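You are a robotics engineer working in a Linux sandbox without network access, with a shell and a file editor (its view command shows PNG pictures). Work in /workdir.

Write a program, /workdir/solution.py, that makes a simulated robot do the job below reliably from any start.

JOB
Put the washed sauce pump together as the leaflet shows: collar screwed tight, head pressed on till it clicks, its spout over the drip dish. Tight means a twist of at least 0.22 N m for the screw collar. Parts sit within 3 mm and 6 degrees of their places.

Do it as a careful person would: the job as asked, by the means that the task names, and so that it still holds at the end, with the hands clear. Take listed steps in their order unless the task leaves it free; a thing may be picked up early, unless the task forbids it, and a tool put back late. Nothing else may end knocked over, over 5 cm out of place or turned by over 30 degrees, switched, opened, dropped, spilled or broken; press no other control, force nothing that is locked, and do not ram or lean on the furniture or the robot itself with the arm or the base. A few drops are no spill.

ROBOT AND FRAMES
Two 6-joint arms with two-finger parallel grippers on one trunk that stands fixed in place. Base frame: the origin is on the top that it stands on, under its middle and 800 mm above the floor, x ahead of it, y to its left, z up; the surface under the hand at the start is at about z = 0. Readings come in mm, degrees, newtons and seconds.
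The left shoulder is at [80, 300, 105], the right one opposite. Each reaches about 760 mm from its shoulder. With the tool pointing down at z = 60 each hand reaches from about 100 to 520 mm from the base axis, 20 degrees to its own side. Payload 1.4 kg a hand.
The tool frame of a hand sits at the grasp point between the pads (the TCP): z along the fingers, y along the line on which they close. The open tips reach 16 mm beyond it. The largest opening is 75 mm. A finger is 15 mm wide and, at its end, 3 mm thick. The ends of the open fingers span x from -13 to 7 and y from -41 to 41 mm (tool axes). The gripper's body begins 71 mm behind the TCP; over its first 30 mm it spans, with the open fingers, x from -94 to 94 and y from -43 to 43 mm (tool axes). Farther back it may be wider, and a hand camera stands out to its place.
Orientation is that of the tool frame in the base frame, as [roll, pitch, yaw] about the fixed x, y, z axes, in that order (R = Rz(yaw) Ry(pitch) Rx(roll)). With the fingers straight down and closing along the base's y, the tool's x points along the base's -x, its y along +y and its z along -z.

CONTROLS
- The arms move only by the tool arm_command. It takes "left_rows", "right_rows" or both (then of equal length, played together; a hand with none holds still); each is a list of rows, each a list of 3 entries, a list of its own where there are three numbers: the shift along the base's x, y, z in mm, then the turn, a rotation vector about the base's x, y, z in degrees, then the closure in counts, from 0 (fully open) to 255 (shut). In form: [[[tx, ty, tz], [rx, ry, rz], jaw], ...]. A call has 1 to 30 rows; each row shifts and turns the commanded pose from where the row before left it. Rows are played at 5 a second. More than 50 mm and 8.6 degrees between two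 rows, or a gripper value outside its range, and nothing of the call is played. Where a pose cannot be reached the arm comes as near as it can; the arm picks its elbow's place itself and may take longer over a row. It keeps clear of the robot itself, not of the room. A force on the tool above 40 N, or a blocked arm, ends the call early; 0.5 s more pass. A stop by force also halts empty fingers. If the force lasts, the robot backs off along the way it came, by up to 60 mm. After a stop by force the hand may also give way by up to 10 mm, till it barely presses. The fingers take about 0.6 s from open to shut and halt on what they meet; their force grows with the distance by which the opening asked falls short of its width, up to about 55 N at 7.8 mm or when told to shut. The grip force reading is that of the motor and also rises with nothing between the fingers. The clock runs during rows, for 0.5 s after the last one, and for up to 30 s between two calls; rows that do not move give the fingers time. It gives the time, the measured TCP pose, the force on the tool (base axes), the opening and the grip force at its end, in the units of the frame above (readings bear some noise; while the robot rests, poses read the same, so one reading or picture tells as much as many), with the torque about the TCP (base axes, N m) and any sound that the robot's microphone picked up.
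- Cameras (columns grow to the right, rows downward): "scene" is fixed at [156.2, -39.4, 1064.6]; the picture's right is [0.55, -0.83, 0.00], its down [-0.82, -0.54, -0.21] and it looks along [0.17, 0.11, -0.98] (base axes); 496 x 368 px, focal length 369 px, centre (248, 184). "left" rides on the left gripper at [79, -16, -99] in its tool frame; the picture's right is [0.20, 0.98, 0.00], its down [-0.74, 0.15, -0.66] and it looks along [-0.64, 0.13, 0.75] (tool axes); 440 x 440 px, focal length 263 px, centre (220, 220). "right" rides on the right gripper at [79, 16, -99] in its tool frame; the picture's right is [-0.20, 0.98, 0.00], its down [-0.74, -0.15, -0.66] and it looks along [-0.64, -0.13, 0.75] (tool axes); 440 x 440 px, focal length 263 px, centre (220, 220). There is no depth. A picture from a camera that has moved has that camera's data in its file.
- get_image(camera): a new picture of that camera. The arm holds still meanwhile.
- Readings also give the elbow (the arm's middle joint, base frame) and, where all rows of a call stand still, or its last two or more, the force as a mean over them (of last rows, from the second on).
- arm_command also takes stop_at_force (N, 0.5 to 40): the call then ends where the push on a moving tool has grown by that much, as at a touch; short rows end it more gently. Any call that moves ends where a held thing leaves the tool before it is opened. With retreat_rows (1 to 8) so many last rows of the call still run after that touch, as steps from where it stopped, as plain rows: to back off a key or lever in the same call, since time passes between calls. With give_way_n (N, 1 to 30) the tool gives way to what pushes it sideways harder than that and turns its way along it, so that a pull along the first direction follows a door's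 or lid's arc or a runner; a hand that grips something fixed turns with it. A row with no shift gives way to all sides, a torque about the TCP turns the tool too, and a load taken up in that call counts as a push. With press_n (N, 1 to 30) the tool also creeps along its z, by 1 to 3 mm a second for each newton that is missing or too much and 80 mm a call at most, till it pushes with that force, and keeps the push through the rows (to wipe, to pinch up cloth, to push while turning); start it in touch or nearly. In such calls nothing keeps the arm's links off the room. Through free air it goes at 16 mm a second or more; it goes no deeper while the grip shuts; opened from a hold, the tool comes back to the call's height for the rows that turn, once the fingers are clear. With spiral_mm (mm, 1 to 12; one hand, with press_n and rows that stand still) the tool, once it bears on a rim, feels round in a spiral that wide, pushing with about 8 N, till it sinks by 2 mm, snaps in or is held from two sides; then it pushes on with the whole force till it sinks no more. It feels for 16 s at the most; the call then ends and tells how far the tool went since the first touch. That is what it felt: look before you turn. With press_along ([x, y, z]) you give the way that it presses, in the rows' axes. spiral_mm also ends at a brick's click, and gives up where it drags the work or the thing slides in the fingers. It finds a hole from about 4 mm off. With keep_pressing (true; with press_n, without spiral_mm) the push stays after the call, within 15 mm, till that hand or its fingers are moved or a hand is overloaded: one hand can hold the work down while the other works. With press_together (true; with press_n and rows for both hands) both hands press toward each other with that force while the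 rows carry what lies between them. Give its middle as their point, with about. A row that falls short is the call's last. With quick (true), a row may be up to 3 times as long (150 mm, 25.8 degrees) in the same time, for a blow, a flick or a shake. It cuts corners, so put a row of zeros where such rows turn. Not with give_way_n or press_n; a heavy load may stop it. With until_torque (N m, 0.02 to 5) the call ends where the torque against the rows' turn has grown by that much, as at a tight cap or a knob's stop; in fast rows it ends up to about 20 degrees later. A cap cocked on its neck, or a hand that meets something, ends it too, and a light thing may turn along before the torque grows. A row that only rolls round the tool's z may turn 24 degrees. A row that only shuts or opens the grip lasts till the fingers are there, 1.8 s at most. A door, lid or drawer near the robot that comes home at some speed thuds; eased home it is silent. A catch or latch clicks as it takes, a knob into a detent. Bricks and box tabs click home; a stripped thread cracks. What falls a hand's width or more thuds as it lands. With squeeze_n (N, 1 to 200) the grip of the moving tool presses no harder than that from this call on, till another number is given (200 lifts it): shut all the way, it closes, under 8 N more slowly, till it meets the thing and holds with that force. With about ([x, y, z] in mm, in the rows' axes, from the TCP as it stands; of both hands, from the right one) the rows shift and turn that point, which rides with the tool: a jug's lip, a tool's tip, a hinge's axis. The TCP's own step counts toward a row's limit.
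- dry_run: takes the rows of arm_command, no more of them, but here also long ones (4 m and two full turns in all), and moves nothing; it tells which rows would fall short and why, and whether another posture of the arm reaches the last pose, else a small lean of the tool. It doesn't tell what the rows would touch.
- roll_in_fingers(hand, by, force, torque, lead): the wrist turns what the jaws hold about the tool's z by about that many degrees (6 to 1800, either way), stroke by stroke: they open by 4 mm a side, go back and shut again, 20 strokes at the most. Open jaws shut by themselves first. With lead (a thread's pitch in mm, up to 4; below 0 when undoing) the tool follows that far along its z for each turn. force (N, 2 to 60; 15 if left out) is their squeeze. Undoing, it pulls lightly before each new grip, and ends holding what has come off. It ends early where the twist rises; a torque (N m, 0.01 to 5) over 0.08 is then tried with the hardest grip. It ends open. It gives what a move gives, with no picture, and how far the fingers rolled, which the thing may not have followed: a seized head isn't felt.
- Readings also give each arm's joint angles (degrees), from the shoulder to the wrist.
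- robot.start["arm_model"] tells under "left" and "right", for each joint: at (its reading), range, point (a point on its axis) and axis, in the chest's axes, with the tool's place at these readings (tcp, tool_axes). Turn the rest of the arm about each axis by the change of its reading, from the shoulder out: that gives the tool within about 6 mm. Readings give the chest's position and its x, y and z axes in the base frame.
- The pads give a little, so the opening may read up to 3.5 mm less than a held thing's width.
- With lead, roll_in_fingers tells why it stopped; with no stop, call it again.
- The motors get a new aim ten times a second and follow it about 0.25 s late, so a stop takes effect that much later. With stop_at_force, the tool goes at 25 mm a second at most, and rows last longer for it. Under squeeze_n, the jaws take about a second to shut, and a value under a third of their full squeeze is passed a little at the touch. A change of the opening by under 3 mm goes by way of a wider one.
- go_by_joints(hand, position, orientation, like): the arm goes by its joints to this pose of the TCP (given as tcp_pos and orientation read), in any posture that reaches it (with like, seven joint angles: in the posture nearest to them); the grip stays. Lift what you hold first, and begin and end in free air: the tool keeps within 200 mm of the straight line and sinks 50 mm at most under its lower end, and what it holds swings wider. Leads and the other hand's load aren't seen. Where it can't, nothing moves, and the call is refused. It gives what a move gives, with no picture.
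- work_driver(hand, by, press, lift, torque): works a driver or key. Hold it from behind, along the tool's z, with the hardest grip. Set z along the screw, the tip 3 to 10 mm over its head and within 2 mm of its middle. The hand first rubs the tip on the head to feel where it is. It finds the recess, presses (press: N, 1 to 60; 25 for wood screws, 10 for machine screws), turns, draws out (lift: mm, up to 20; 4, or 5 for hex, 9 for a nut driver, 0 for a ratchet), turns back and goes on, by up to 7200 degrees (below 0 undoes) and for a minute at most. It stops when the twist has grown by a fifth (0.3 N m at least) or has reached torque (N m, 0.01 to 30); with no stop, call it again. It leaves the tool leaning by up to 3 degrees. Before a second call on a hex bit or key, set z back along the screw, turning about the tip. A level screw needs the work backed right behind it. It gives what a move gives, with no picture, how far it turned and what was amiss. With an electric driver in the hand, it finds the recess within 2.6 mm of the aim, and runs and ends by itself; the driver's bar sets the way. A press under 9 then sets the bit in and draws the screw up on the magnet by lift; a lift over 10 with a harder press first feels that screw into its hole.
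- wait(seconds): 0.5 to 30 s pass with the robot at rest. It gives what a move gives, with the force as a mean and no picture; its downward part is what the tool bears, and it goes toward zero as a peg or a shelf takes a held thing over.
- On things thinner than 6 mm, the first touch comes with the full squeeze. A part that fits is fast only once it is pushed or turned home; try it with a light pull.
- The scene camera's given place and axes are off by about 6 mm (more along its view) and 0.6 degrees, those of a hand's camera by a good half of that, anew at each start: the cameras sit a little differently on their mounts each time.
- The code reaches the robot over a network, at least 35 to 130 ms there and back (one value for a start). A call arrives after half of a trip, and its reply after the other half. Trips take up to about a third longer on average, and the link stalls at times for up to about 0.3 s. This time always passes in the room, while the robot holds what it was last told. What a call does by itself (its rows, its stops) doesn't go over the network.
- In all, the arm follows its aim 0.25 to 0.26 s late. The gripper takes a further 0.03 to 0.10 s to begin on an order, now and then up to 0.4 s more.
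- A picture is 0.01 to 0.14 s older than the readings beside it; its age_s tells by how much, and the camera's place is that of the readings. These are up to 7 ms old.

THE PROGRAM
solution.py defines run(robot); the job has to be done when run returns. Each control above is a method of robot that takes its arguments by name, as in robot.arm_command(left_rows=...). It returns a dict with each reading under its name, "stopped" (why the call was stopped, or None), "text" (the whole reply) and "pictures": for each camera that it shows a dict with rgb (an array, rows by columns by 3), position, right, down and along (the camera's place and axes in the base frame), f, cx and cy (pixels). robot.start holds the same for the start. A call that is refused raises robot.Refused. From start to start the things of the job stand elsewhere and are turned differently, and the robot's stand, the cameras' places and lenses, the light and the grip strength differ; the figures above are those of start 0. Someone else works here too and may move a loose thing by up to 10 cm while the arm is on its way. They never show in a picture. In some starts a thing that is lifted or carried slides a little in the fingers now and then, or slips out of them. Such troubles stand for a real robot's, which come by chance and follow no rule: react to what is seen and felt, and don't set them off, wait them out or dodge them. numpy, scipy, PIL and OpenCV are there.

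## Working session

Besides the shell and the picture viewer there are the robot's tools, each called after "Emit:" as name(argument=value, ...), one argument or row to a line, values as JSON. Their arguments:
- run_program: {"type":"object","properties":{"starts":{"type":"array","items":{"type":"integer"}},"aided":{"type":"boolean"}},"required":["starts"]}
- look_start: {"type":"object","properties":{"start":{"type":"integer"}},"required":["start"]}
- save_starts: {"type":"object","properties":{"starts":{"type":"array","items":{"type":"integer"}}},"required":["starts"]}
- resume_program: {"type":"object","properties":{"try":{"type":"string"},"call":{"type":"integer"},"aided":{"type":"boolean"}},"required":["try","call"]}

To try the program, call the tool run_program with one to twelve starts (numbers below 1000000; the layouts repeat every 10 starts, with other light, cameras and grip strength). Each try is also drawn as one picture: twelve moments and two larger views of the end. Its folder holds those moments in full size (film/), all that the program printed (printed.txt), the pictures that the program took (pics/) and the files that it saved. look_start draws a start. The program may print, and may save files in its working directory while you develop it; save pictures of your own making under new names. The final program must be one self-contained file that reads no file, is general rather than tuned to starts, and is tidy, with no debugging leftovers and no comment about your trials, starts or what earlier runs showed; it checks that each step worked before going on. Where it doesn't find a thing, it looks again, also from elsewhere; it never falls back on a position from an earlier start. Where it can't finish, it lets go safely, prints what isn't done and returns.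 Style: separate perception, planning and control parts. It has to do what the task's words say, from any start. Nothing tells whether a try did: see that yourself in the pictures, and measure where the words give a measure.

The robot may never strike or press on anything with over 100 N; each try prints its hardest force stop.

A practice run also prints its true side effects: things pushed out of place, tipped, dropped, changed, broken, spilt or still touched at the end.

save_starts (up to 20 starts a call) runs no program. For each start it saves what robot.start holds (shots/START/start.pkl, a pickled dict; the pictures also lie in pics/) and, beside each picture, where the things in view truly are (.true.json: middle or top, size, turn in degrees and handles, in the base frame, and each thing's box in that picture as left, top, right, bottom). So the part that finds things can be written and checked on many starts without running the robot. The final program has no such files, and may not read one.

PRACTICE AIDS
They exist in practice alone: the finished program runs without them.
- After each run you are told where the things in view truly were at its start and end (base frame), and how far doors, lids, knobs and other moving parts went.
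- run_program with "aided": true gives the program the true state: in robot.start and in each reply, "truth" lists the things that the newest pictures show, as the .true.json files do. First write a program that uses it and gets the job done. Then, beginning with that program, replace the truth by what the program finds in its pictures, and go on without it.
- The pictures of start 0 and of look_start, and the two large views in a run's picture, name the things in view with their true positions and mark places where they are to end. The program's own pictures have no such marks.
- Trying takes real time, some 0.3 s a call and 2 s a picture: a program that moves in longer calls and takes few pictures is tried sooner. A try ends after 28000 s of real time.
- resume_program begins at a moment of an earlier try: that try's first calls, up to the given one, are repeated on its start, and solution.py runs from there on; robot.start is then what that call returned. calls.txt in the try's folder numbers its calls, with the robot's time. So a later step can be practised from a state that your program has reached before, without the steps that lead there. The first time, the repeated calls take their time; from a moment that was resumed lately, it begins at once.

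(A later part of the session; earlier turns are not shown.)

```bash
cd /workdir/dev; cat src/50_find.py; cat build.sh wrap.py fakeall.sh
```

```text
# =====================================================================================
# Perception: finding things whose place is not known
# =====================================================================================

TILE = 60.0
ROUND_PARTS = ("barrel", "ball", "spring", "piston", "collar")


def find_board(belief, shot):
    """Puts the board, the largest blue thing in the scene camera's picture, into the belief."""
    picture, camera = shot.board_picture(), belief.pose("scene camera")
    count, labels, stats, _ = cv2.connectedComponentsWithStats((picture.rgb[..., 0] > 120).astype(np.uint8))
    if count < 2 or stats[1:, cv2.CC_STAT_AREA].max() < 1000:
        return False
    pixels = np.argwhere(labels == 1 + stats[1:, cv2.CC_STAT_AREA].argmax())[:, ::-1]
    rays = np.c_[(pixels - picture.centre) / picture.f, np.ones(len(pixels))] @ camera.R.T
    points = camera.p + rays * (BOARD_Z - camera.p[2]) / rays[:, 2:]
    (x, y), _, turn = cv2.minAreaRect(points[:, :2].astype(np.float32))
    belief.put("board", standing(x, y, CLOTH_Z, wrap(rad(turn), np.pi / 2) - np.pi / 2),
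               spread((12, 12, 0.3), (0.05, 0.05, 5)))
    return belief.see_board_roughly(picture) > 0


@dataclass(frozen=True)
class Sought:
    """How a thing is searched for: the look of some points on it, the grid's step, and its turns about z.

    It rates at `least` where it is, and lower where it is not.
    """
    look: str
    marks: np.ndarray
    least: float
    step: float
    turns: np.ndarray = (0.0,)


def marks_on(radius, *heights):
    return np.vstack([radius * spin(2, rad(np.arange(0, 360, 60)))[:, :, 0] + z * UP for z in heights])


def turns(step, whole):
    return rad(np.arange(0, whole, step))


SOUGHT = {
    "stand": Sought("red", np.array([(x, -14.5, z) for x in (-30, 0, 30) for z in (47, 75)]), 0.55, 6, turns(7.5, 360)),
    "lid": Sought("plain", marks_on(40, LID_PLATE + 0.5), 0.85, 5, turns(7.5, 180)),
    "head": Sought("red", marks_on(10, 27), 0.75, 4, turns(15, 360)),
    "dish": Sought("plain", marks_on(18, 12), 0.9, 4, turns(10, 180)),
    "collar": Sought("dark", marks_on(17, 12), 0.7, 3),
    "barrel": Sought("white", marks_on(14.2, 30, 60, 88.5), 0.75, 3),
    "spring": Sought("glinting", marks_on(9.8, 12, 25, 38), 0.55, 2.5),
    "piston": Sought("dark", marks_on(8, 13.6), 0.65, 2.5),
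    "ball": Sought("glinting", marks_on(1, 7), 0.52, 2),
}


class View:
    """A picture from a known camera pose, in which the robot and the things already found are masked.

    If it is to show one of those things, only what lies before that is masked.
    """

    def __init__(self, picture, belief, of=None):
        self.picture, self.camera = picture, belief.pose(picture.camera + " camera")
        self.blockers, self.riser = belief.blockers(picture.camera, of), Pose(belief.pose("board").p)
        far = norm(belief.pose(of)(SHAPES[of].middle) - self.camera.p) + 15 if of else np.inf
        free = np.ones(picture.rgb.shape[:2], np.float32)
        for shape, pose, _ in self.blockers:
            for solid in shape.solids[1:None if of else 2] if shape in (SHAPES["board"], RISER) else shape.solids:
                local = self.camera.local(pose(solid.cloud))
                if (local[:, 2] > 5).sum() > 2 and norm(local, axis=1).min() < far:
                    corners = picture.project(local[local[:, 2] > 5]).round().astype(np.int32)
                    cv2.fillConvexPoly(free, cv2.convexHull(corners), 0)
        self.free = packed(cv2.erode(free, np.ones((7, 7), np.uint8)))
        self.layers = {}

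    def layer(self, blur, look):
        """The smeared edges, the mask, and the likeness to a look where that is not masked."""
        if (blur, look) not in self.layers:
            free = self.free[..., None] / PACKING
            edges = cv2.GaussianBlur(self.picture.crests[..., :2] * free, (0, 0), blur) * (2.4 * blur / PACKING)
            edges /= np.maximum(norm(edges, axis=-1, keepdims=True), 1)
            self.layers[blur, look] = packed(np.dstack([edges, free, free * self.picture.likeness(look)[..., None]]))
        return self.layers[blur, look]

    def worth(self, points):
        """How well the view shows what lies about the points."""
        local = self.camera.local(points)
        shown = sample(self.free, self.picture.project(local)[None])[0] * (local[:, 2] > 40)
        shown *= ~RISER.hides(self.riser.local(points), self.riser.local(self.camera.p), -4)
        return shown.mean() * min(1.0, (self.picture.f / norm(local, axis=1).mean()) ** 1.5)

    def evidence(self, name, pose, shifts):
        """For each shift of the thing: the share of its edges in view, that of them that shows, and the same
        for its marks."""
        shape, sought, picture = SHAPES[name], SOUGHT[name], self.picture
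        eye, shifts = pose.local(self.camera.p), (shifts @ self.camera.R).astype(np.float32)
        points, tangents = shape.outline(eye)[:2]
        chosen = np.flatnonzero(~shape.hides(points, eye, -0.4))
        chosen = chosen[np.linspace(0, len(chosen) - 1, 48).astype(int)]
        local = self.camera.local(pose(points[chosen]))
        normals = doubled(picture.normals(local, tangents[chosen] @ pose.R.T @ self.camera.R)).astype(np.float32)
        layer = self.layer(1.5 if sought.step * picture.f < 3 * local[:, 2].mean() else 2.5, sought.look)
        values = sample(layer, picture.project(local[:, None].astype(np.float32) + shifts))
        marks = sought.marks[(shape.distance(sought.marks) < -2) | ~shape.hides(sought.marks, eye, -0.4)]
        marked = np.zeros((2, len(shifts)))
        if len(marks):
            marked = sample(layer, picture.project(self.camera.local(pose(marks))[:, None] + shifts)).mean(0).T[2:]
        return np.array([values[..., 2].mean(0), np.einsum("nkc,nc->k", values[..., :2], normals) / 48, *marked])


def resting_height(board, points, reach):
    """About how high a thing rests whose underside reaches so far around each point."""
    beyond = np.abs(board.local(points)[..., :2]).max(-1) - BOARD_SIZE / 2
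    return np.interp(beyond, (0, reach), (BOARD_Z, CLOTH_Z)) * (points[..., 0] > board.p[0] + RISER_EDGE - 5)


def rate(views, name, pose, shifts):
    """How much the views speak for the thing being at `pose`, moved by each of the shifts."""
    around = pose(SHAPES[name].middle) + shifts[::max(1, len(shifts) // 16)]
    worths = np.array([view.worth(around) for view in views])
    total = np.zeros((4, len(shifts)))
    for i in np.argsort(-worths)[:7]:
        if worths[i] > 0.02:
            nearness = min(1.0, (views[i].picture.f / norm(views[i].camera.p - pose.p)) ** 1.5)
            total += nearness * views[i].evidence(name, pose, shifts)
    return total[1] / (total[0] + 0.5) + 0.4 * total[3] / (total[2] + 0.3)


def shows(view, name, pose):
    """Whether one view shows the thing within a few mm of `pose`; None if too little of that place is in view."""
    edges_seen, edges, marks_seen, marks = view.evidence(name, pose, np.mgrid[-4:5:2, -4:5:2, :1].reshape(3, -1).T)
    if edges_seen.max() < 0.3:
        return None
    return bool((edges / (edges_seen + 0.05) + 0.4 * marks / (marks_seen + 0.05)).max() > SOUGHT[name].least)


def work_area(belief, step, around=None, front=-260):
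    """A grid over the table within the arms' reach, or over as much of it as lies `around` a point."""
    board = belief.pose("board")
    x, y = np.meshgrid(np.arange(front + step / 2, 220, step), np.arange(-340 + step / 2, 255, step))
    points = board.p + np.c_[x.ravel(), y.ravel(), np.zeros(x.size)]
    points[:, 2] = resting_height(board, points, 1) + 6
    points = points[points[:, 0] + step / 2 > 80]
    if around is None:
        return points
    distances = norm((points - around)[:, :2], axis=1)
    return points[distances < distances.min() + 115 + step / 2]


def propose(views, board, name, attitudes, tiles, count):
    """The likeliest poses of the thing on a grid over the tiles, as (rating, pose)."""
    step, found = SOUGHT[name].step, []
    ticks = np.arange(-TILE / 2, TILE / 2, step)
    grid = np.stack(np.meshgrid(ticks, ticks, [0.0]), -1).reshape(-1, 3)
    for tile in tiles:
        spots = tile + grid
        spots[:, 2] = resting_height(board, spots, 0.6 * np.ptp(SHAPES[name].cloud[:, 0]) / 2)
        for attitude in attitudes:
            ratings = rate(views, name, attitude.moved(spots.mean(0)), spots - spots.mean(0))
            found.append((ratings.max(), attitude.moved(spots[ratings.argmax()])))
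    chosen = []
    for rating, pose in sorted(found, key=lambda entry: -entry[0]):
        if len(chosen) < count and all(norm(pose.p - other.p) > 2 * step or norm(pose.R - other.R) > 0.5
                                       for _, other in chosen):
            chosen.append((rating, pose))
    return chosen


def resting_doubt(board, name, pose, leaning):
    """How a thing may be turned and raised, about its middle: more so where it lies across the board's edge."""
    beyond = np.abs(board.local(pose(SHAPES[name].cloud))[:, :2]).max(-1) - BOARD_SIZE / 2
    height, tilt = (2.5, 5) if leaning or beyond.min() < 1 and beyond.max() > -1 else (0.5, 0.6)
    if name in ("stand", "head") or pose.p[2] < CLOTH_Z - 10:
        height, tilt = max(height, 1.5), max(tilt, 2.5)
    doubt = spread((3, 3, height), (tilt, tilt, 5))
    if name in ROUND_PARTS:
        across = np.eye(6)
        across[3:, 3:] -= np.outer(pose.axis, pose.axis)
        doubt = across @ doubt @ across.T
    return doubt


@dataclass
class Find:
    rating: float = 0.0
    pose: Pose = None
    leaning: bool = False


def refine(views, board, name, pose, leaning=False):
    """Lays the thing on the edges of all views at once. Unusual attitudes are rated a little lower."""
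    shape = SHAPES[name]
    if name == "head" and norm((pose.p - board(HEAD_PEG))[:2]) < 9 and pose.axis[2] > 0.9 and not leaning:
        pose = Pose(board(HEAD_PEG), pose.R)
    best = sorted(views, key=lambda view: -view.worth(pose(shape.cloud)))[:8]
    for share in (1, 0.3):
        outlines = [Outline(view.picture, view.camera, shape, pose, view.blockers) for view in best]
        outlines = [outline for outline in outlines if len(outline) > 8]
        if outlines:
            A = carry_twist(-pose.R @ shape.middle)
            doubt = share * A @ resting_doubt(board, name, pose, leaning) @ A.T
            pose = pose.nudged(fit_outlines(outlines, doubt, 1.3).twist)
    rating = rate(views, name, pose, np.zeros((1, 3)))[0]
    return Find(rating - 0.04 * leaning - 0.02 * (pose.axis[2] < 0.7), pose, leaning)


def lean(views, name, pose):
    """Tries ever smaller tilts and shifts, as for a thing that rests on something else."""
    random, middle, best = np.random.default_rng(0), Pose(SHAPES[name].middle), (-np.inf, pose)
    for size in (1, 0.6, 0.35, 0.2):
        centre = best[1] @ middle
        shifts = np.vstack([0 * UP, size * random.normal(4 * UP * (size == 1), 7, (250, 3))])
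        for turn in np.vstack([0 * UP, random.normal(0, rad(14) * size, (40, 3))]):
            turned = Pose(centre.p, exp(turn) @ centre.R) @ middle.inv()
            ratings = rate(views, name, turned, shifts)
            best = max(best, (ratings.max(), turned.moved(shifts[ratings.argmax()])), key=lambda entry: entry[0])
    return best[1]


def locate(views, board, name, tiles, dropped):
    """How the thing lies best on these tiles: upright if the views clearly show that, else in any attitude."""
    def candidates(attitude, angles, count):
        attitudes = [Pose(R=spin(2, angle)) @ attitude for angle in angles]
        return [refine(views, board, name, pose) for _, pose in propose(views, board, name, attitudes, tiles, count)]

    found = candidates(Pose(), SOUGHT[name].turns, 4)
    if name not in ("stand", "ball") and (dropped or max(find.rating for find in found) < SOUGHT[name].least + 0.17):
        for attitude in FALLEN.get(name, []):
            found += candidates(attitude, SOUGHT[name].turns if attitude.axis[2] < -0.9 else turns(12, 360), 3)
        found.sort(key=lambda find: -find.rating)
        found += [refine(views, board, name, lean(views, name, find.pose), True) for find in found[:4]]
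    return max(found, key=lambda find: find.rating)


class Survey:
    """Pictures from all round, gone through again and again as more things are found in them."""

    def __init__(self, belief, shots):
        self.belief, self.shots = belief, shots
        self.pictures = [shot.picture() for shot in shots]

    def replay(self, pictures):
        """Gives the pictures one by one, with the belief's arms as they stood for each."""
        now = dict(self.belief.joints), dict(self.belief.gaps)
        for shot, picture in zip(self.shots, pictures):
            self.belief.read(shot.joints, shot.gaps)
            yield picture
        self.belief.read(*now)

    def calibrate(self):
        """Finds the arms' errors roughly from the board's blue, beginning with the fullest views of it."""
        belief = self.belief
        shown = [len(Outline(picture, belief.pose(picture.camera + " camera"), BOARD_PLATE, belief.pose("board"),
                             belief.blockers(picture.camera, "board"))) for picture in self.replay(self.pictures)]
        order = np.argsort(shown)[::-1]
        self.shots, self.pictures = ([items[i] for i in order] for items in (self.shots, self.pictures))
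        for picture in self.replay(shot.board_picture() for shot in self.shots):
            belief.see_board_roughly(picture)
        self.views()

    def views(self):
        """Fits all that is known to the pictures, without counting them as seen yet."""
        doubt, views = self.belief.P.copy(), []
        for picture in self.replay(self.pictures):
            self.belief.look(picture)
            views.append(View(picture, self.belief))
        self.belief.P = doubt
        return views

    def find(self, names, tiles, dropped=False):
        """Puts the things into the belief anew. Gives the names of those that do not show; they stay as they were."""
        belief, missing = self.belief, []
        former = {name: belief.value.pop(name) for name in names if name in belief.value}
        for name in names:
            find = locate(self.views(), belief.pose("board"), name, tiles, dropped)
            if find.rating < SOUGHT[name].least:
                missing.append(name)
                continue
            belief.put(name, find.pose, np.zeros((6, 6)))
            doubt = resting_doubt(belief.pose("board"), name, find.pose, find.leaning)
            belief.loosen(name, 0.15 * doubt, SHAPES[name].middle)
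        for picture in self.replay(self.pictures):
            belief.look(picture)
        belief.value.update({name: former[name] for name in missing if name in former})
        return missing
cd /workdir/dev
if [ "$1" = final ]; then cat src/[0-9]*.py > ../solution.py
else (cat src/[0-9]*.py util.py; echo "AIDED_INIT=${1:-0}"; cat wrap.py $2) > ../solution.py; fi


# ---- development wrapper ----
import os, pickle, time, traceback
class Tape:
    def __init__(s, robot):
        s.r, s.start, s.Refused, s.n, s.truth = robot, robot.start, robot.Refused, 0, {}
        s.f = open('tape.pkl', 'wb'); os.makedirs('raw', exist_ok=True); s.t = 0; s.keep('start', {}, robot.start)
    def keep(s, name, k, o):
        for x in o.get('truth', []): s.truth[x['name']] = x
        s.t = o.get('t', s.t); lean = dict(o, pictures={})
        for c, p in o['pictures'].items():
            cv2.imwrite('raw/%03d_%s.png' % (s.n, c), p['rgb'][..., ::-1]); lean['pictures'][c] = {a: b for a, b in p.items() if a != 'rgb'}
        pickle.dump((name, k, lean), s.f); s.f.flush()
    def __getattr__(s, name):
        def call(**k):
            s.n += 1; o = getattr(s.r, name)(**k); s.keep(name, k, o); return o
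        return call
class Dev:
    quiet = False; depth = 0; out = None; job = None; hook = lambda: 0
def say(*a):
    print('%3d %4.0f ' % (Dev.job.robot.n, Dev.job.robot.t) + ' ' * Dev.depth + ' '.join(str(x) for x in a), file=Dev.out, flush=True)
def fmt(v, d=1): return '(' + ' '.join('%.*f' % (d, x) for x in np.ravel(v)) + ')'
def pfmt(p): return fmt(p.p) + fmt(np.degrees(log(swing(UP, p.axis)))[:2]) + '%.0f' % np.degrees(p.yaw)
def brief(x):
    if isinstance(x, Hold): return x.name + ('' if x.seat is None or Dev.job.belief.parent[x.name] not in HANDS else '@' + pfmt(x.offset()))
    if isinstance(x, Grasp): return '%s m%.1f w%.0f b%.0f lean%.0f' % (x.hand, x.merit, x.grip.width, x.grip.bite, np.degrees(np.arctan2(x.tool.R[2, 0], -x.tool.R[2, 2])))
    if isinstance(x, Pose): return pfmt(x)
    if isinstance(x, (float, np.floating)): return '%.2f' % x
    if isinstance(x, (str, int, bool, np.bool_, type(None))): return str(x)
    if isinstance(x, tuple): return '[' + ','.join(brief(y) for y in x) + ']'
    return '.'
def trace(owner, name):
    f = getattr(owner, name) if owner else globals()[name]
    def g(*a, **k):
        say(name, *[brief(x) for x in a[1:]]); Dev.depth += 1; t = time.process_time()
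        try: r = f(*a, **k)
        except Exception as e: say('!!', type(e).__name__, e); raise
        finally: Dev.depth -= 1
        if r is not None and brief(r) != '.' or any(isinstance(x, Hold) for x in a): say('->', name, brief(r), *[brief(x) for x in a if isinstance(x, Hold)], '' if owner else '%.1fs' % (time.process_time() - t))
        return r
    setattr(owner, name, g) if owner else globals().__setitem__(name, g)
def instrument():
    for n, f in list(vars(Job).items()):
        if callable(f) and n not in ('__init__', 'look', 'watch', 'run', 'confirm', 'free_hands', 'seated', 'persist', 'expect_seated'): trace(Job, n)
    Dev.hook()
    for n in ('plan_transfer', 'plan_strokes', 'locate', 'plan_view', 'plan_rest'): trace(None, n)
    shows0, find0 = shows, Survey.find
    def shows1(*a):
        r = shows0(*a); say('shows', a[1], r); return r
    def find(S, *a):
        Dev.quiet = True
        try: return find0(S, *a)
        finally: Dev.quiet = False; truth_state()
    globals()['shows'], Survey.find = shows1, find
    cal0 = Survey.calibrate
    def cal(S): Dev.quiet = True; cal0(S)
    Survey.calibrate = cal
    look0, play0 = Belief.look, Arms.play
    def look(B, pic, upsets=None):
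        if B is not Dev.job.belief or Dev.quiet: return look0(B, pic, upsets)
        before = {n: B.value[n] for n in B.things()}; seen = look0(B, pic, upsets); n = Dev.job.robot.n
        mv = {k: B.value[k].twist_from(v) for k, v in before.items()}
        say('look', pic.camera[0], ' '.join(k[:4] + (':%.2f/%d' % (m.support, m.count) if m else ':NO') + ('~' + fmt(np.r_[mv[k][:3], np.degrees(norm(mv[k][3:]))]) if m and (norm(mv[k][:3]) > 1 or norm(mv[k][3:]) > .02) else '') for k, m in seen.items() if m is not None))
        if hasattr(pic, 'rgb'):
            cv2.imwrite('ov/%03d_%s.jpg' % (n, pic.camera), overlay(pic, B, seen), [1, 82])
            pickle.dump({k: v for k, v in vars(B).items() if k != 'P'} | {'value': {k: (v.p, v.R) if isinstance(v, Pose) else v for k, v in B.value.items()}, 'seen': {k: m and (m.support, m.count) for k, m in seen.items()}}, open('ov/%03d_%s.pkl' % (n, pic.camera), 'wb'))
        return seen
    def play(A, hand, postures, openings=None, **k):
        try: play0(A, hand, postures, openings, **k)
        finally:
            r = A.reply; e = forward(hand, A.belief.joints[hand]).twist_from(forward(hand, postures[-1])); snd = r.get('sound') or r.get('sounds') or r.get('heard') or ''
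            say('.', hand[0], len(postures), 'at', fmt(A.belief.pose(hand).p), 'lag', fmt(e[:3]), fmt(np.degrees(e[3:])), 'F', fmt(r[hand + '_wrist_force']), 'T', fmt(r[hand + '_wrist_torque'], 2), 'gap', r[hand + '_finger_gap'], r[hand + '_finger_force'], k or '', r['stopped'] or '', snd, *[w for w in ('click', 'thud', 'crack') if w in r['text']])
    bear0, follow0 = Arms.bear, Belief.follow
    def bear(A, hand, point, *a):
        bear0(A, hand, point, *a); say('bear', *[fmt(x, 2) for x in a], '=>', *[fmt(x, 2) for x in A.exerted(hand, point)])
    def follow(B, pic, name, upset):
        v = B.value[name]; follow0(B, pic, name, upset)
        if B.value[name] is not v: t = B.value[name].twist_from(v); say('UPSET', name, fmt(t[:3]), fmt(np.degrees(t[3:])))
    Belief.look, Arms.play, Arms.bear, Belief.follow = look, play, bear, follow
def truth_state():
    B = Dev.job.belief
    for x in Dev.job.robot.truth.values():
        n = TN.get(x['name'])
        if n and n in B.things() and 'size' in x:
            c = B.pose(n)((0, -33.5 if n == 'head' else 0, x['size'][2] / 2))
            say('  truth', n, x['centre'], x['yaw'], x['tilt'], 'belief off', fmt(c - x['centre']), 'rel', pfmt(B.value[n]))
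        elif n: say('  truth', n, x['centre'], x.get('yaw'), x.get('tilt'))
def save_state(job, name):
    B, A = job.belief, job.arms
    pickle.dump(dict(n=job.robot.n, aim=A.aim, opening=A.opening, last=A.last_moved, belief=vars(B) | {'value': {k: (v.p, v.R) if isinstance(v, Pose) else v for k, v in B.value.items()}}), open('state_%s.pkl' % name, 'wb'))
def load_state(job, path):
    d = pickle.load(open(path, 'rb')); B, A = job.belief, job.arms; vars(B).update(d['belief'])
    B.value = {k: Pose(*v) if isinstance(v, tuple) else v for k, v in B.value.items()}; A.aim, A.opening, A.last_moved = d['aim'], d['opening'], d['last']
def dev_run(robot):
    os.makedirs('ov', exist_ok=True); Dev.out = open('trace.txt', 'w'); tape = Tape(robot)
    instrument(); init0, fit0 = Job.__init__, Job.fit
    def init(job, r): Dev.job = job; init0(job, r)
    def fit(job, name):
        if job.hold is None and not os.path.exists('state_%s.pkl' % name): save_state(job, name)
        fit0(job, name); truth_state()
    Job.__init__, Job.fit = init, fit
    try: real_run(tape)
    except Exception: say(traceback.format_exc()); print(traceback.format_exc()[-300:])
    truth_state(); say('END cpu', time.process_time(), 'MB', __import__('resource').getrusage(0).ru_maxrss // 1024)
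real_run, run = run, dev_run
cd /workdir/dev; sh build.sh 0
for s in 0 2 4 6 8; do python3 fake.py $s; done > /tmp/a0 2>&1 & for s in 1 3 5 7 9; do python3 fake.py $s; done > /tmp/a1 2>&1; wait; cat /tmp/a0 /tmp/a1 | tr '\n' '|'; echo
for s in 0 1 2 3 4 5 6 7 8 9; do echo $s $(grep -h "plan_transfer \[\|fit \|!!\|post_observer \[.*scene" /tmp/fake$s/trace.txt | cut -c9- | sed 's/-> plan_transfer//; s/,None//; s/[0-9.]*s$//; s/,(.*\]/ SPOT]/; s/fit //;s/left/L/;s/right/R/;s/ w[0-9]* b[0-9]*//; s/-> post_ob.*/NOOBS/;s/ lean/ /' | uniq); done
```

```bash
cd /workdir/dev; cat src/30_picture.py | sed -n 1,214p; cat fake.py
```

```text
# =====================================================================================
# Perception: edges in pictures
# =====================================================================================

PACKING = np.float32(200)


def packed(image):
    """The image in half the memory."""
    return np.round(image * PACKING).astype(np.int16)


def sample(image, pixels):
    """The values of an image, packed or not, at pixel positions of shape (a, b, 2)."""
    values = cv2.remap(image, np.ascontiguousarray(pixels, np.float32), None, cv2.INTER_LINEAR)
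    return values / PACKING if image.dtype == np.int16 else values


def doubled(normals):
    """Directions with their angle doubled, so that both senses of an edge count the same."""
    return np.stack([normals[..., 0] ** 2 - normals[..., 1] ** 2, 2 * normals[..., 0] * normals[..., 1]], -1)


def signature(normals, bright_left):
    """What a picture's field of edges holds where an edge with these normals lies."""
    sided = 0.5 * bright_left[:, None]
    return np.hstack([(1 - sided) * doubled(normals), -sided * normals]).astype(np.float32)


def blueness(rgb):
    """About 0.4 on the board, 0 on anything grey and below -0.4 on red, whatever the colour cast."""
    red, green, blue = cv2.GaussianBlur(rgb.astype(np.float32), (0, 0), 0.7).transpose(2, 0, 1)
    tint = (green + blue - 2 * red) / (green + blue + 30)
    return tint - np.median(tint[np.abs(tint) < 0.18])


@dataclass
class Shot:
    """A picture as it came, with the arms' readings at the time."""
    camera: str
    data: dict
    joints: dict
    gaps: dict

    def picture(self):
        return Picture(self.camera, self.data, self.data["rgb"])

    def board_picture(self):
        """A picture in which nothing shows but the board's blue."""
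        blue = np.clip(blueness(self.data["rgb"]) / 0.14 - 1, 0, 1)
        return Picture(self.camera, self.data, np.dstack([60 + 120 * blue] * 3))


class Picture:
    """A camera's picture, with what is needed to find edges in it."""

    def __init__(self, camera, data, rgb):
        self.camera, self.rgb, self.f = camera, rgb, data["f"]
        self.centre = np.array([data["cx"], data["cy"]]) - 0.5
        vivid = np.clip(3 * rgb.astype(np.float32) - 2 * rgb.mean(-1, np.float32, keepdims=True), 0, 400)
        tone = cv2.GaussianBlur((vivid / 255) ** 0.6 * 255, (0, 0), 0.7)
        gx, gy = (cv2.Sobel(tone, cv2.CV_32F, *d, scale=1 / 8) for d in ((1, 0), (0, 1)))
        xx, yy, xy = (gx ** 2).mean(-1), (gy ** 2).mean(-1), (gx * gy).mean(-1)
        strength = np.sqrt((xx + yy + np.hypot(xx - yy, 2 * xy)) / 2)
        self.faint = float(np.clip(2.2 * np.percentile(strength, 20), 1.2, 4.0))
        angle = np.arctan2(2 * xy, xx - yy) / 2
        across = np.dstack([np.cos(angle), np.sin(angle)])
        grid = np.indices(strength.shape, np.float32)[::-1].transpose(1, 2, 0)
        crest = (strength >= sample(strength, grid + across)) & (strength > sample(strength, grid - across))
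        weight = crest * strength ** 2 / (strength ** 2 + (1.6 * self.faint) ** 2)
        brighter = across * np.sign(across[..., 0] * gx.sum(-1) + across[..., 1] * gy.sum(-1))[..., None]
        self.gx, self.gy = packed(gx), packed(gy)
        self.crests = packed(np.dstack([doubled(across), brighter]) * weight[..., None])

    def likeness(self, look):
        """How much each pixel has of one of the looks that tell the things apart, from 0 to 1."""
        blue, grey = blueness(self.rgb), self.rgb.mean(-1, np.float32)
        light, plain = grey / np.percentile(grey, 95), np.clip(2 - np.abs(blue) / 0.13, 0, 1)
        glint = cv2.morphologyEx(light, cv2.MORPH_TOPHAT, np.ones((5, 5), np.uint8))
        return {"plain": plain, "red": np.clip(-blue / 0.25 - 1, 0, 1),
                "dark": plain * np.clip(3 - light / 0.2, 0, 1), "white": plain * np.clip(light / 0.2 - 2, 0, 1),
                "glinting": np.clip(cv2.GaussianBlur(glint * plain, (0, 0), 1.8) / 0.07, 0, 1)}[look]

    @lru_cache(maxsize=6)
    def field(self, blur):
        """Thin edges, as doubled directions and as directions to their brighter side, smeared to peak at about 1."""
        return cv2.GaussianBlur(self.crests * np.float32(2.4 * blur / PACKING), (0, 0), blur)

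    def project(self, local):
        """Pixels of points in the camera's frame."""
        return local[..., :2] / np.maximum(local[..., 2:], 1) * self.f + self.centre

    def inside(self, local, border=3):
        height, width = self.rgb.shape[:2]
        pixels = self.project(local)
        return (local[..., 2] > 25) & (pixels > border).all(-1) & (pixels < (width - border, height - border)).all(-1)

    def normals(self, local, tangents):
        along = unit(self.project(local + 0.1 * tangents) - self.project(local))
        return np.stack([-along[..., 1], along[..., 0]], -1)

    def nearest_edges(self, pixels, normals, bright_left, reach):
        """How far along each normal the best edge lies, and whether there is one."""
        steps = np.arange(-reach - 0.5, reach + 0.6, 0.5)
        track = pixels[:, None] + normals[:, None] * steps[:, None]
        gx, gy = sample(self.gx, track), sample(self.gy, track)
        nx, ny = normals[:, :1, None], normals[:, 1:, None]
        rise = gx * nx + gy * ny
        across, along = np.sqrt((rise ** 2).mean(-1)), np.sqrt(((gy * nx - gx * ny) ** 2).mean(-1))
        before, here, after = across[:, :-2], across[:, 1:-1], across[:, 2:]
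        peak = (here >= before) & (here > after) & (here > self.faint) & (here > 1.8 * along[:, 1:-1])
        peak &= ~bright_left[:, None] | (rise[:, 1:-1].sum(-1) < 0)
        merit = peak * np.sqrt(np.minimum(here, 12)) * np.exp(-0.5 * (steps[1:-1] / (0.6 * reach)) ** 2)
        best = np.arange(len(pixels)), merit.argmax(1)
        bend = np.minimum(before[best] - 2 * here[best] + after[best], -1e-6)
        found = merit[best] > 0
        return found * (steps[1:-1][best[1]] + 0.25 * (before[best] - after[best]) / bend), found


@dataclass
class Match:
    """How a thing lies in a picture, as a twist from where it was expected."""
    twist: np.ndarray
    information: np.ndarray
    pull: np.ndarray
    support: float
    pinned: float
    count: int

    def surpasses(self, support):
        """Whether more of the outline fits than chance would add to that share."""
        return self.support > support + 1.5 / self.count ** 0.8


class Outline:
    """The edge points of a thing that a camera should see. Twists turn them about `pivot`, else about its origin."""

    def __init__(self, picture, camera, shape, pose, blockers, pivot=None):
        self.picture, self.camera, self.pivot = picture, camera, pose.p if pivot is None else pivot
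        eye = pose.local(camera.p)
        points, tangents, edge, bright_left = shape.outline(eye)
        local = camera.local(pose(points))
        way = np.cumsum(np.minimum(norm(np.diff(picture.project(local), axis=0, prepend=0), axis=1), 1.5))
        seen = (np.diff(way // 1.5, prepend=-1) > 0) & picture.inside(local) & ~shape.hides(points, eye, -0.4)
        for other, at, margin in blockers:
            if seen.any():
                seen[seen] = ~other.hides(at.local(pose(points[seen])), at.local(camera.p), margin)
        self.points, self.tangents = pose(points[seen]) - self.pivot, tangents[seen] @ pose.R.T
        self.edge, self.bright_left = edge[seen], bright_left[seen]

    def __len__(self):
        return len(self.points)

    def place(self, twist):
        """Pixels, normals and depths, and how the pixels move with a further twist."""
        pose = Pose(self.pivot).nudged(twist)
        arm = self.points @ pose.R.T
        local = self.camera.local(arm + pose.p)
        normals = self.picture.normals(local, self.tangents @ pose.R.T @ self.camera.R)
        depth = np.maximum(local[:, 2], 1)
        slope = np.concatenate([np.broadcast_to(np.eye(2), (len(arm), 2, 2)),
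                                -local[:, :2, None] / depth[:, None, None]], 2)
        slope = slope @ self.camera.R.T * (self.picture.f / depth)[:, None, None]
        motion = np.concatenate([slope, np.cross(arm[:, None], slope)], 2)
        return self.picture.project(local), normals, depth, motion

    def edges(self, twist, reach):
        """For each point: its normal, how it moves along it, how far off the picture's edge is, and its weight."""
        pixels, normals, depth, motion = self.place(twist)
        offset, found = self.picture.nearest_edges(pixels, normals, self.bright_left, reach)
        sharing = np.minimum(np.bincount(self.edge)[self.edge], 14)
        trust = found / (0.5 ** 2 + sharing * (0.2 ** 2 + (0.15 * self.picture.f / depth) ** 2))
        return normals, np.einsum("ni,nij->nj", normals, motion), offset, trust


def search_twist(outlines, root):
    """The twist, within a spread of root @ root.T, that lays the outlines best on their pictures' edges."""
    stride = max(1, sum(map(len, outlines)) // (70 + 40 * len(outlines)))
    placed = [[values[::stride] for values in outline.place(np.zeros(6))] for outline in outlines]
    across = np.vstack([np.einsum("ni,nij->nj", normals, motion) for _, normals, _, motion in placed]) @ root
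    _, sizes, modes = np.linalg.svd(across / np.sqrt(len(across)), full_matrices=False)
    modes, sizes = root @ modes[sizes > 0.5].T, sizes[sizes > 0.5]
    if not len(sizes):
        return np.zeros(6)
    random, count = np.random.default_rng(0), int(np.clip(12 * np.prod(np.maximum(sizes, 1)), 200, 4000))
    guesses = np.vstack([0 * sizes, 1.3 * random.standard_normal((count, len(sizes)))])
    for blur, keep, step in ((2.5, 24, 1.5), (1.5, 10, 0.7), (0.9, 1, 0)):
        merit = -0.008 * (guesses ** 2).sum(1)
        for outline, (pixels, normals, _, motion) in zip(outlines, placed):
            moved = pixels[:, None] + (motion @ modes @ guesses.T).transpose(0, 2, 1)
            wanted = signature(normals, outline.bright_left[::stride])
            merit += np.einsum("nkc,nc->k", sample(outline.picture.field(blur), moved), wanted) / len(across)
        best = guesses[np.argsort(-merit)[:keep]]
        jitter = random.standard_normal((25 * keep, len(sizes))) * np.minimum(step / sizes, 0.7)
        guesses = np.vstack([best, np.repeat(best, 25, 0) + jitter])
    return modes @ best[0]


def fit_outlines(outlines, covariance, tolerance=0.9):
    """Lays one thing's outlines on their pictures' edges, given the spread of where the thing may be."""
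    values, vectors = np.linalg.eigh(covariance)
    root = vectors * np.sqrt(np.maximum(values, 1e-12))
    twist = search_twist(outlines, root)
    for reach in (3.0, 2.0, 1.5 * tolerance / 0.9):
        normals, J, offset, trust = map(np.concatenate, zip(*(outline.edges(twist, reach) for outline in outlines)))
        wanted = offset + J @ twist
        for _ in range(3):
            weight = trust / (1 + ((wanted - J @ twist) / (0.35 * reach)) ** 2)
            information, pull = J.T @ (J * weight[:, None]), J.T @ (weight * wanted)
            twist = root @ np.linalg.solve(np.eye(6) + root.T @ information @ root, root.T @ pull)
    good = (trust > 0) & (np.abs(wanted - J @ twist) < tolerance)
    return Match(twist, information, pull, good.mean(), np.linalg.eigvalsh(normals[good].T @ normals[good])[0], len(good))
"""Kinematic stand-in: perfect arms, every look succeeds. Catches crashes and planning dead ends."""
import sys,os
os.environ['OPENBLAS_NUM_THREADS']='1'
s=int(sys.argv[1]);os.makedirs(f'/tmp/fake{s}',exist_ok=True);os.chdir(f'/tmp/fake{s}')
exec(compile(open('/workdir/solution.py').read(),'/workdir/solution.py','exec'))
import glob,json
d=pickle.load(open(f'/workdir/shots/{s}/start.pkl','rb'));T={}
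for f in glob.glob(f'/workdir/shots/{s}/pics/*.true.json')+glob.glob(f'/workdir/shots/{(s+10)%20}/pics/*.true.json'):
    for x in json.load(open(f))['things']:T.setdefault(x['name'],x)
T.setdefault('valve ball',dict(name='valve ball',centre=[317,-47,55],size=[14,14,14],yaw=0,tilt=0))
d['truth']=list(T.values())
class Fake:
    Refused=RuntimeError;start=d
    def __init__(s): s.r=dict(d,pictures={},truth=[]);s.c={h:forward(h,read_joints(d,h)) for h in HANDS};s.pics=0
    def get_image(s,camera): s.pics+=1;return dict(pictures={camera:d['pictures'][camera]})
    def arm_command(s,**k):
        s.r=dict(s.r)
        for h in HANDS:
            rows=k.get(h+'_rows',[]);assert len(rows)<=30
            for t,w,j in rows:
                assert norm(t)<=50 and norm(w)<=8.6 and 0<=j<=255 and isinstance(j,int),(t,w,j)
                s.c[h]=s.c[h].nudged(np.r_[t,rad(w)]);assert inverse(h,s.c[h])[1]>-.06,('limit',np.degrees(inverse(h,s.c[h])[0]));s.r['t']+=.2
                g=75*(1-j/255);B=Dev.job.belief
                for n in PARTS:
                    for gr in PARTS[n].grips:
                        if n in B.value and norm(B.pose(n)(gr.height*UP)-B.pose(h)((gr.pad_x,0,gr.bite)))<5 and (n!='dish' or abs(B.pose(n).R[:,int(gr.width<60)]@B.pose(h).R[:,1])>.8): g=max(g,gr.width-1)
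                s.r[h+'_finger_gap']=round(g,1)
            s.r[h+'_tcp_pos']=s.c[h].p.tolist();s.r[h+'_orientation']=Rotation.from_matrix(s.c[h].R).as_euler('xyz',degrees=True).tolist()
        s.r['t']+=.6;return s.r
fit_outlines=lambda o,C,t=0:Match(np.zeros(6),np.eye(6)*1e-3,np.zeros(6),.9,10,sum(map(len,o)))
import glob
def _locate(views,board,name,tiles):
    p=pickle.load(open('/workdir/dev/found_start%d.pkl'%(s%10),'rb'))[name]
    return 1,Pose(*p)
locate=_locate;shows=lambda *a:None;Survey.views=lambda S:[];Survey.calibrate=lambda S:0
def find_board(B,shot): B.put('board',Pose(*pickle.load(open('/workdir/dev/found_start%d.pkl'%(s%10),'rb'))['board']),spread(1,1));return True
_exp=Job.expect_seated
def _check(j,h): j.belief.value[h.name]=Pose(h.seat.p.copy(),h.seat.R);_exp(j,h)
Job.expect_seated=_check
_turn=Arms.turn
def turn(A,*a):
    _turn(A,*a);c=A.belief.value['collar'];c.p[2]=max(18,c.p[2]-3);return c.p[2]==18
Arms.turn=turn
def bear(A,*a): A.sounds+='snap'*(Dev.job.hold is not None)
Arms.bear=bear;Arms.exerted=lambda *a:(np.zeros(3),-UP)
overlay=lambda *a:np.zeros((4,4,3),np.uint8);cv2.imwrite=lambda *a:0
r=Fake();run(r);print(s,'t',round(r.r['t']),'pics',r.pics,'calls',Dev.job.robot.n,'cpu',round(time.process_time()))
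```

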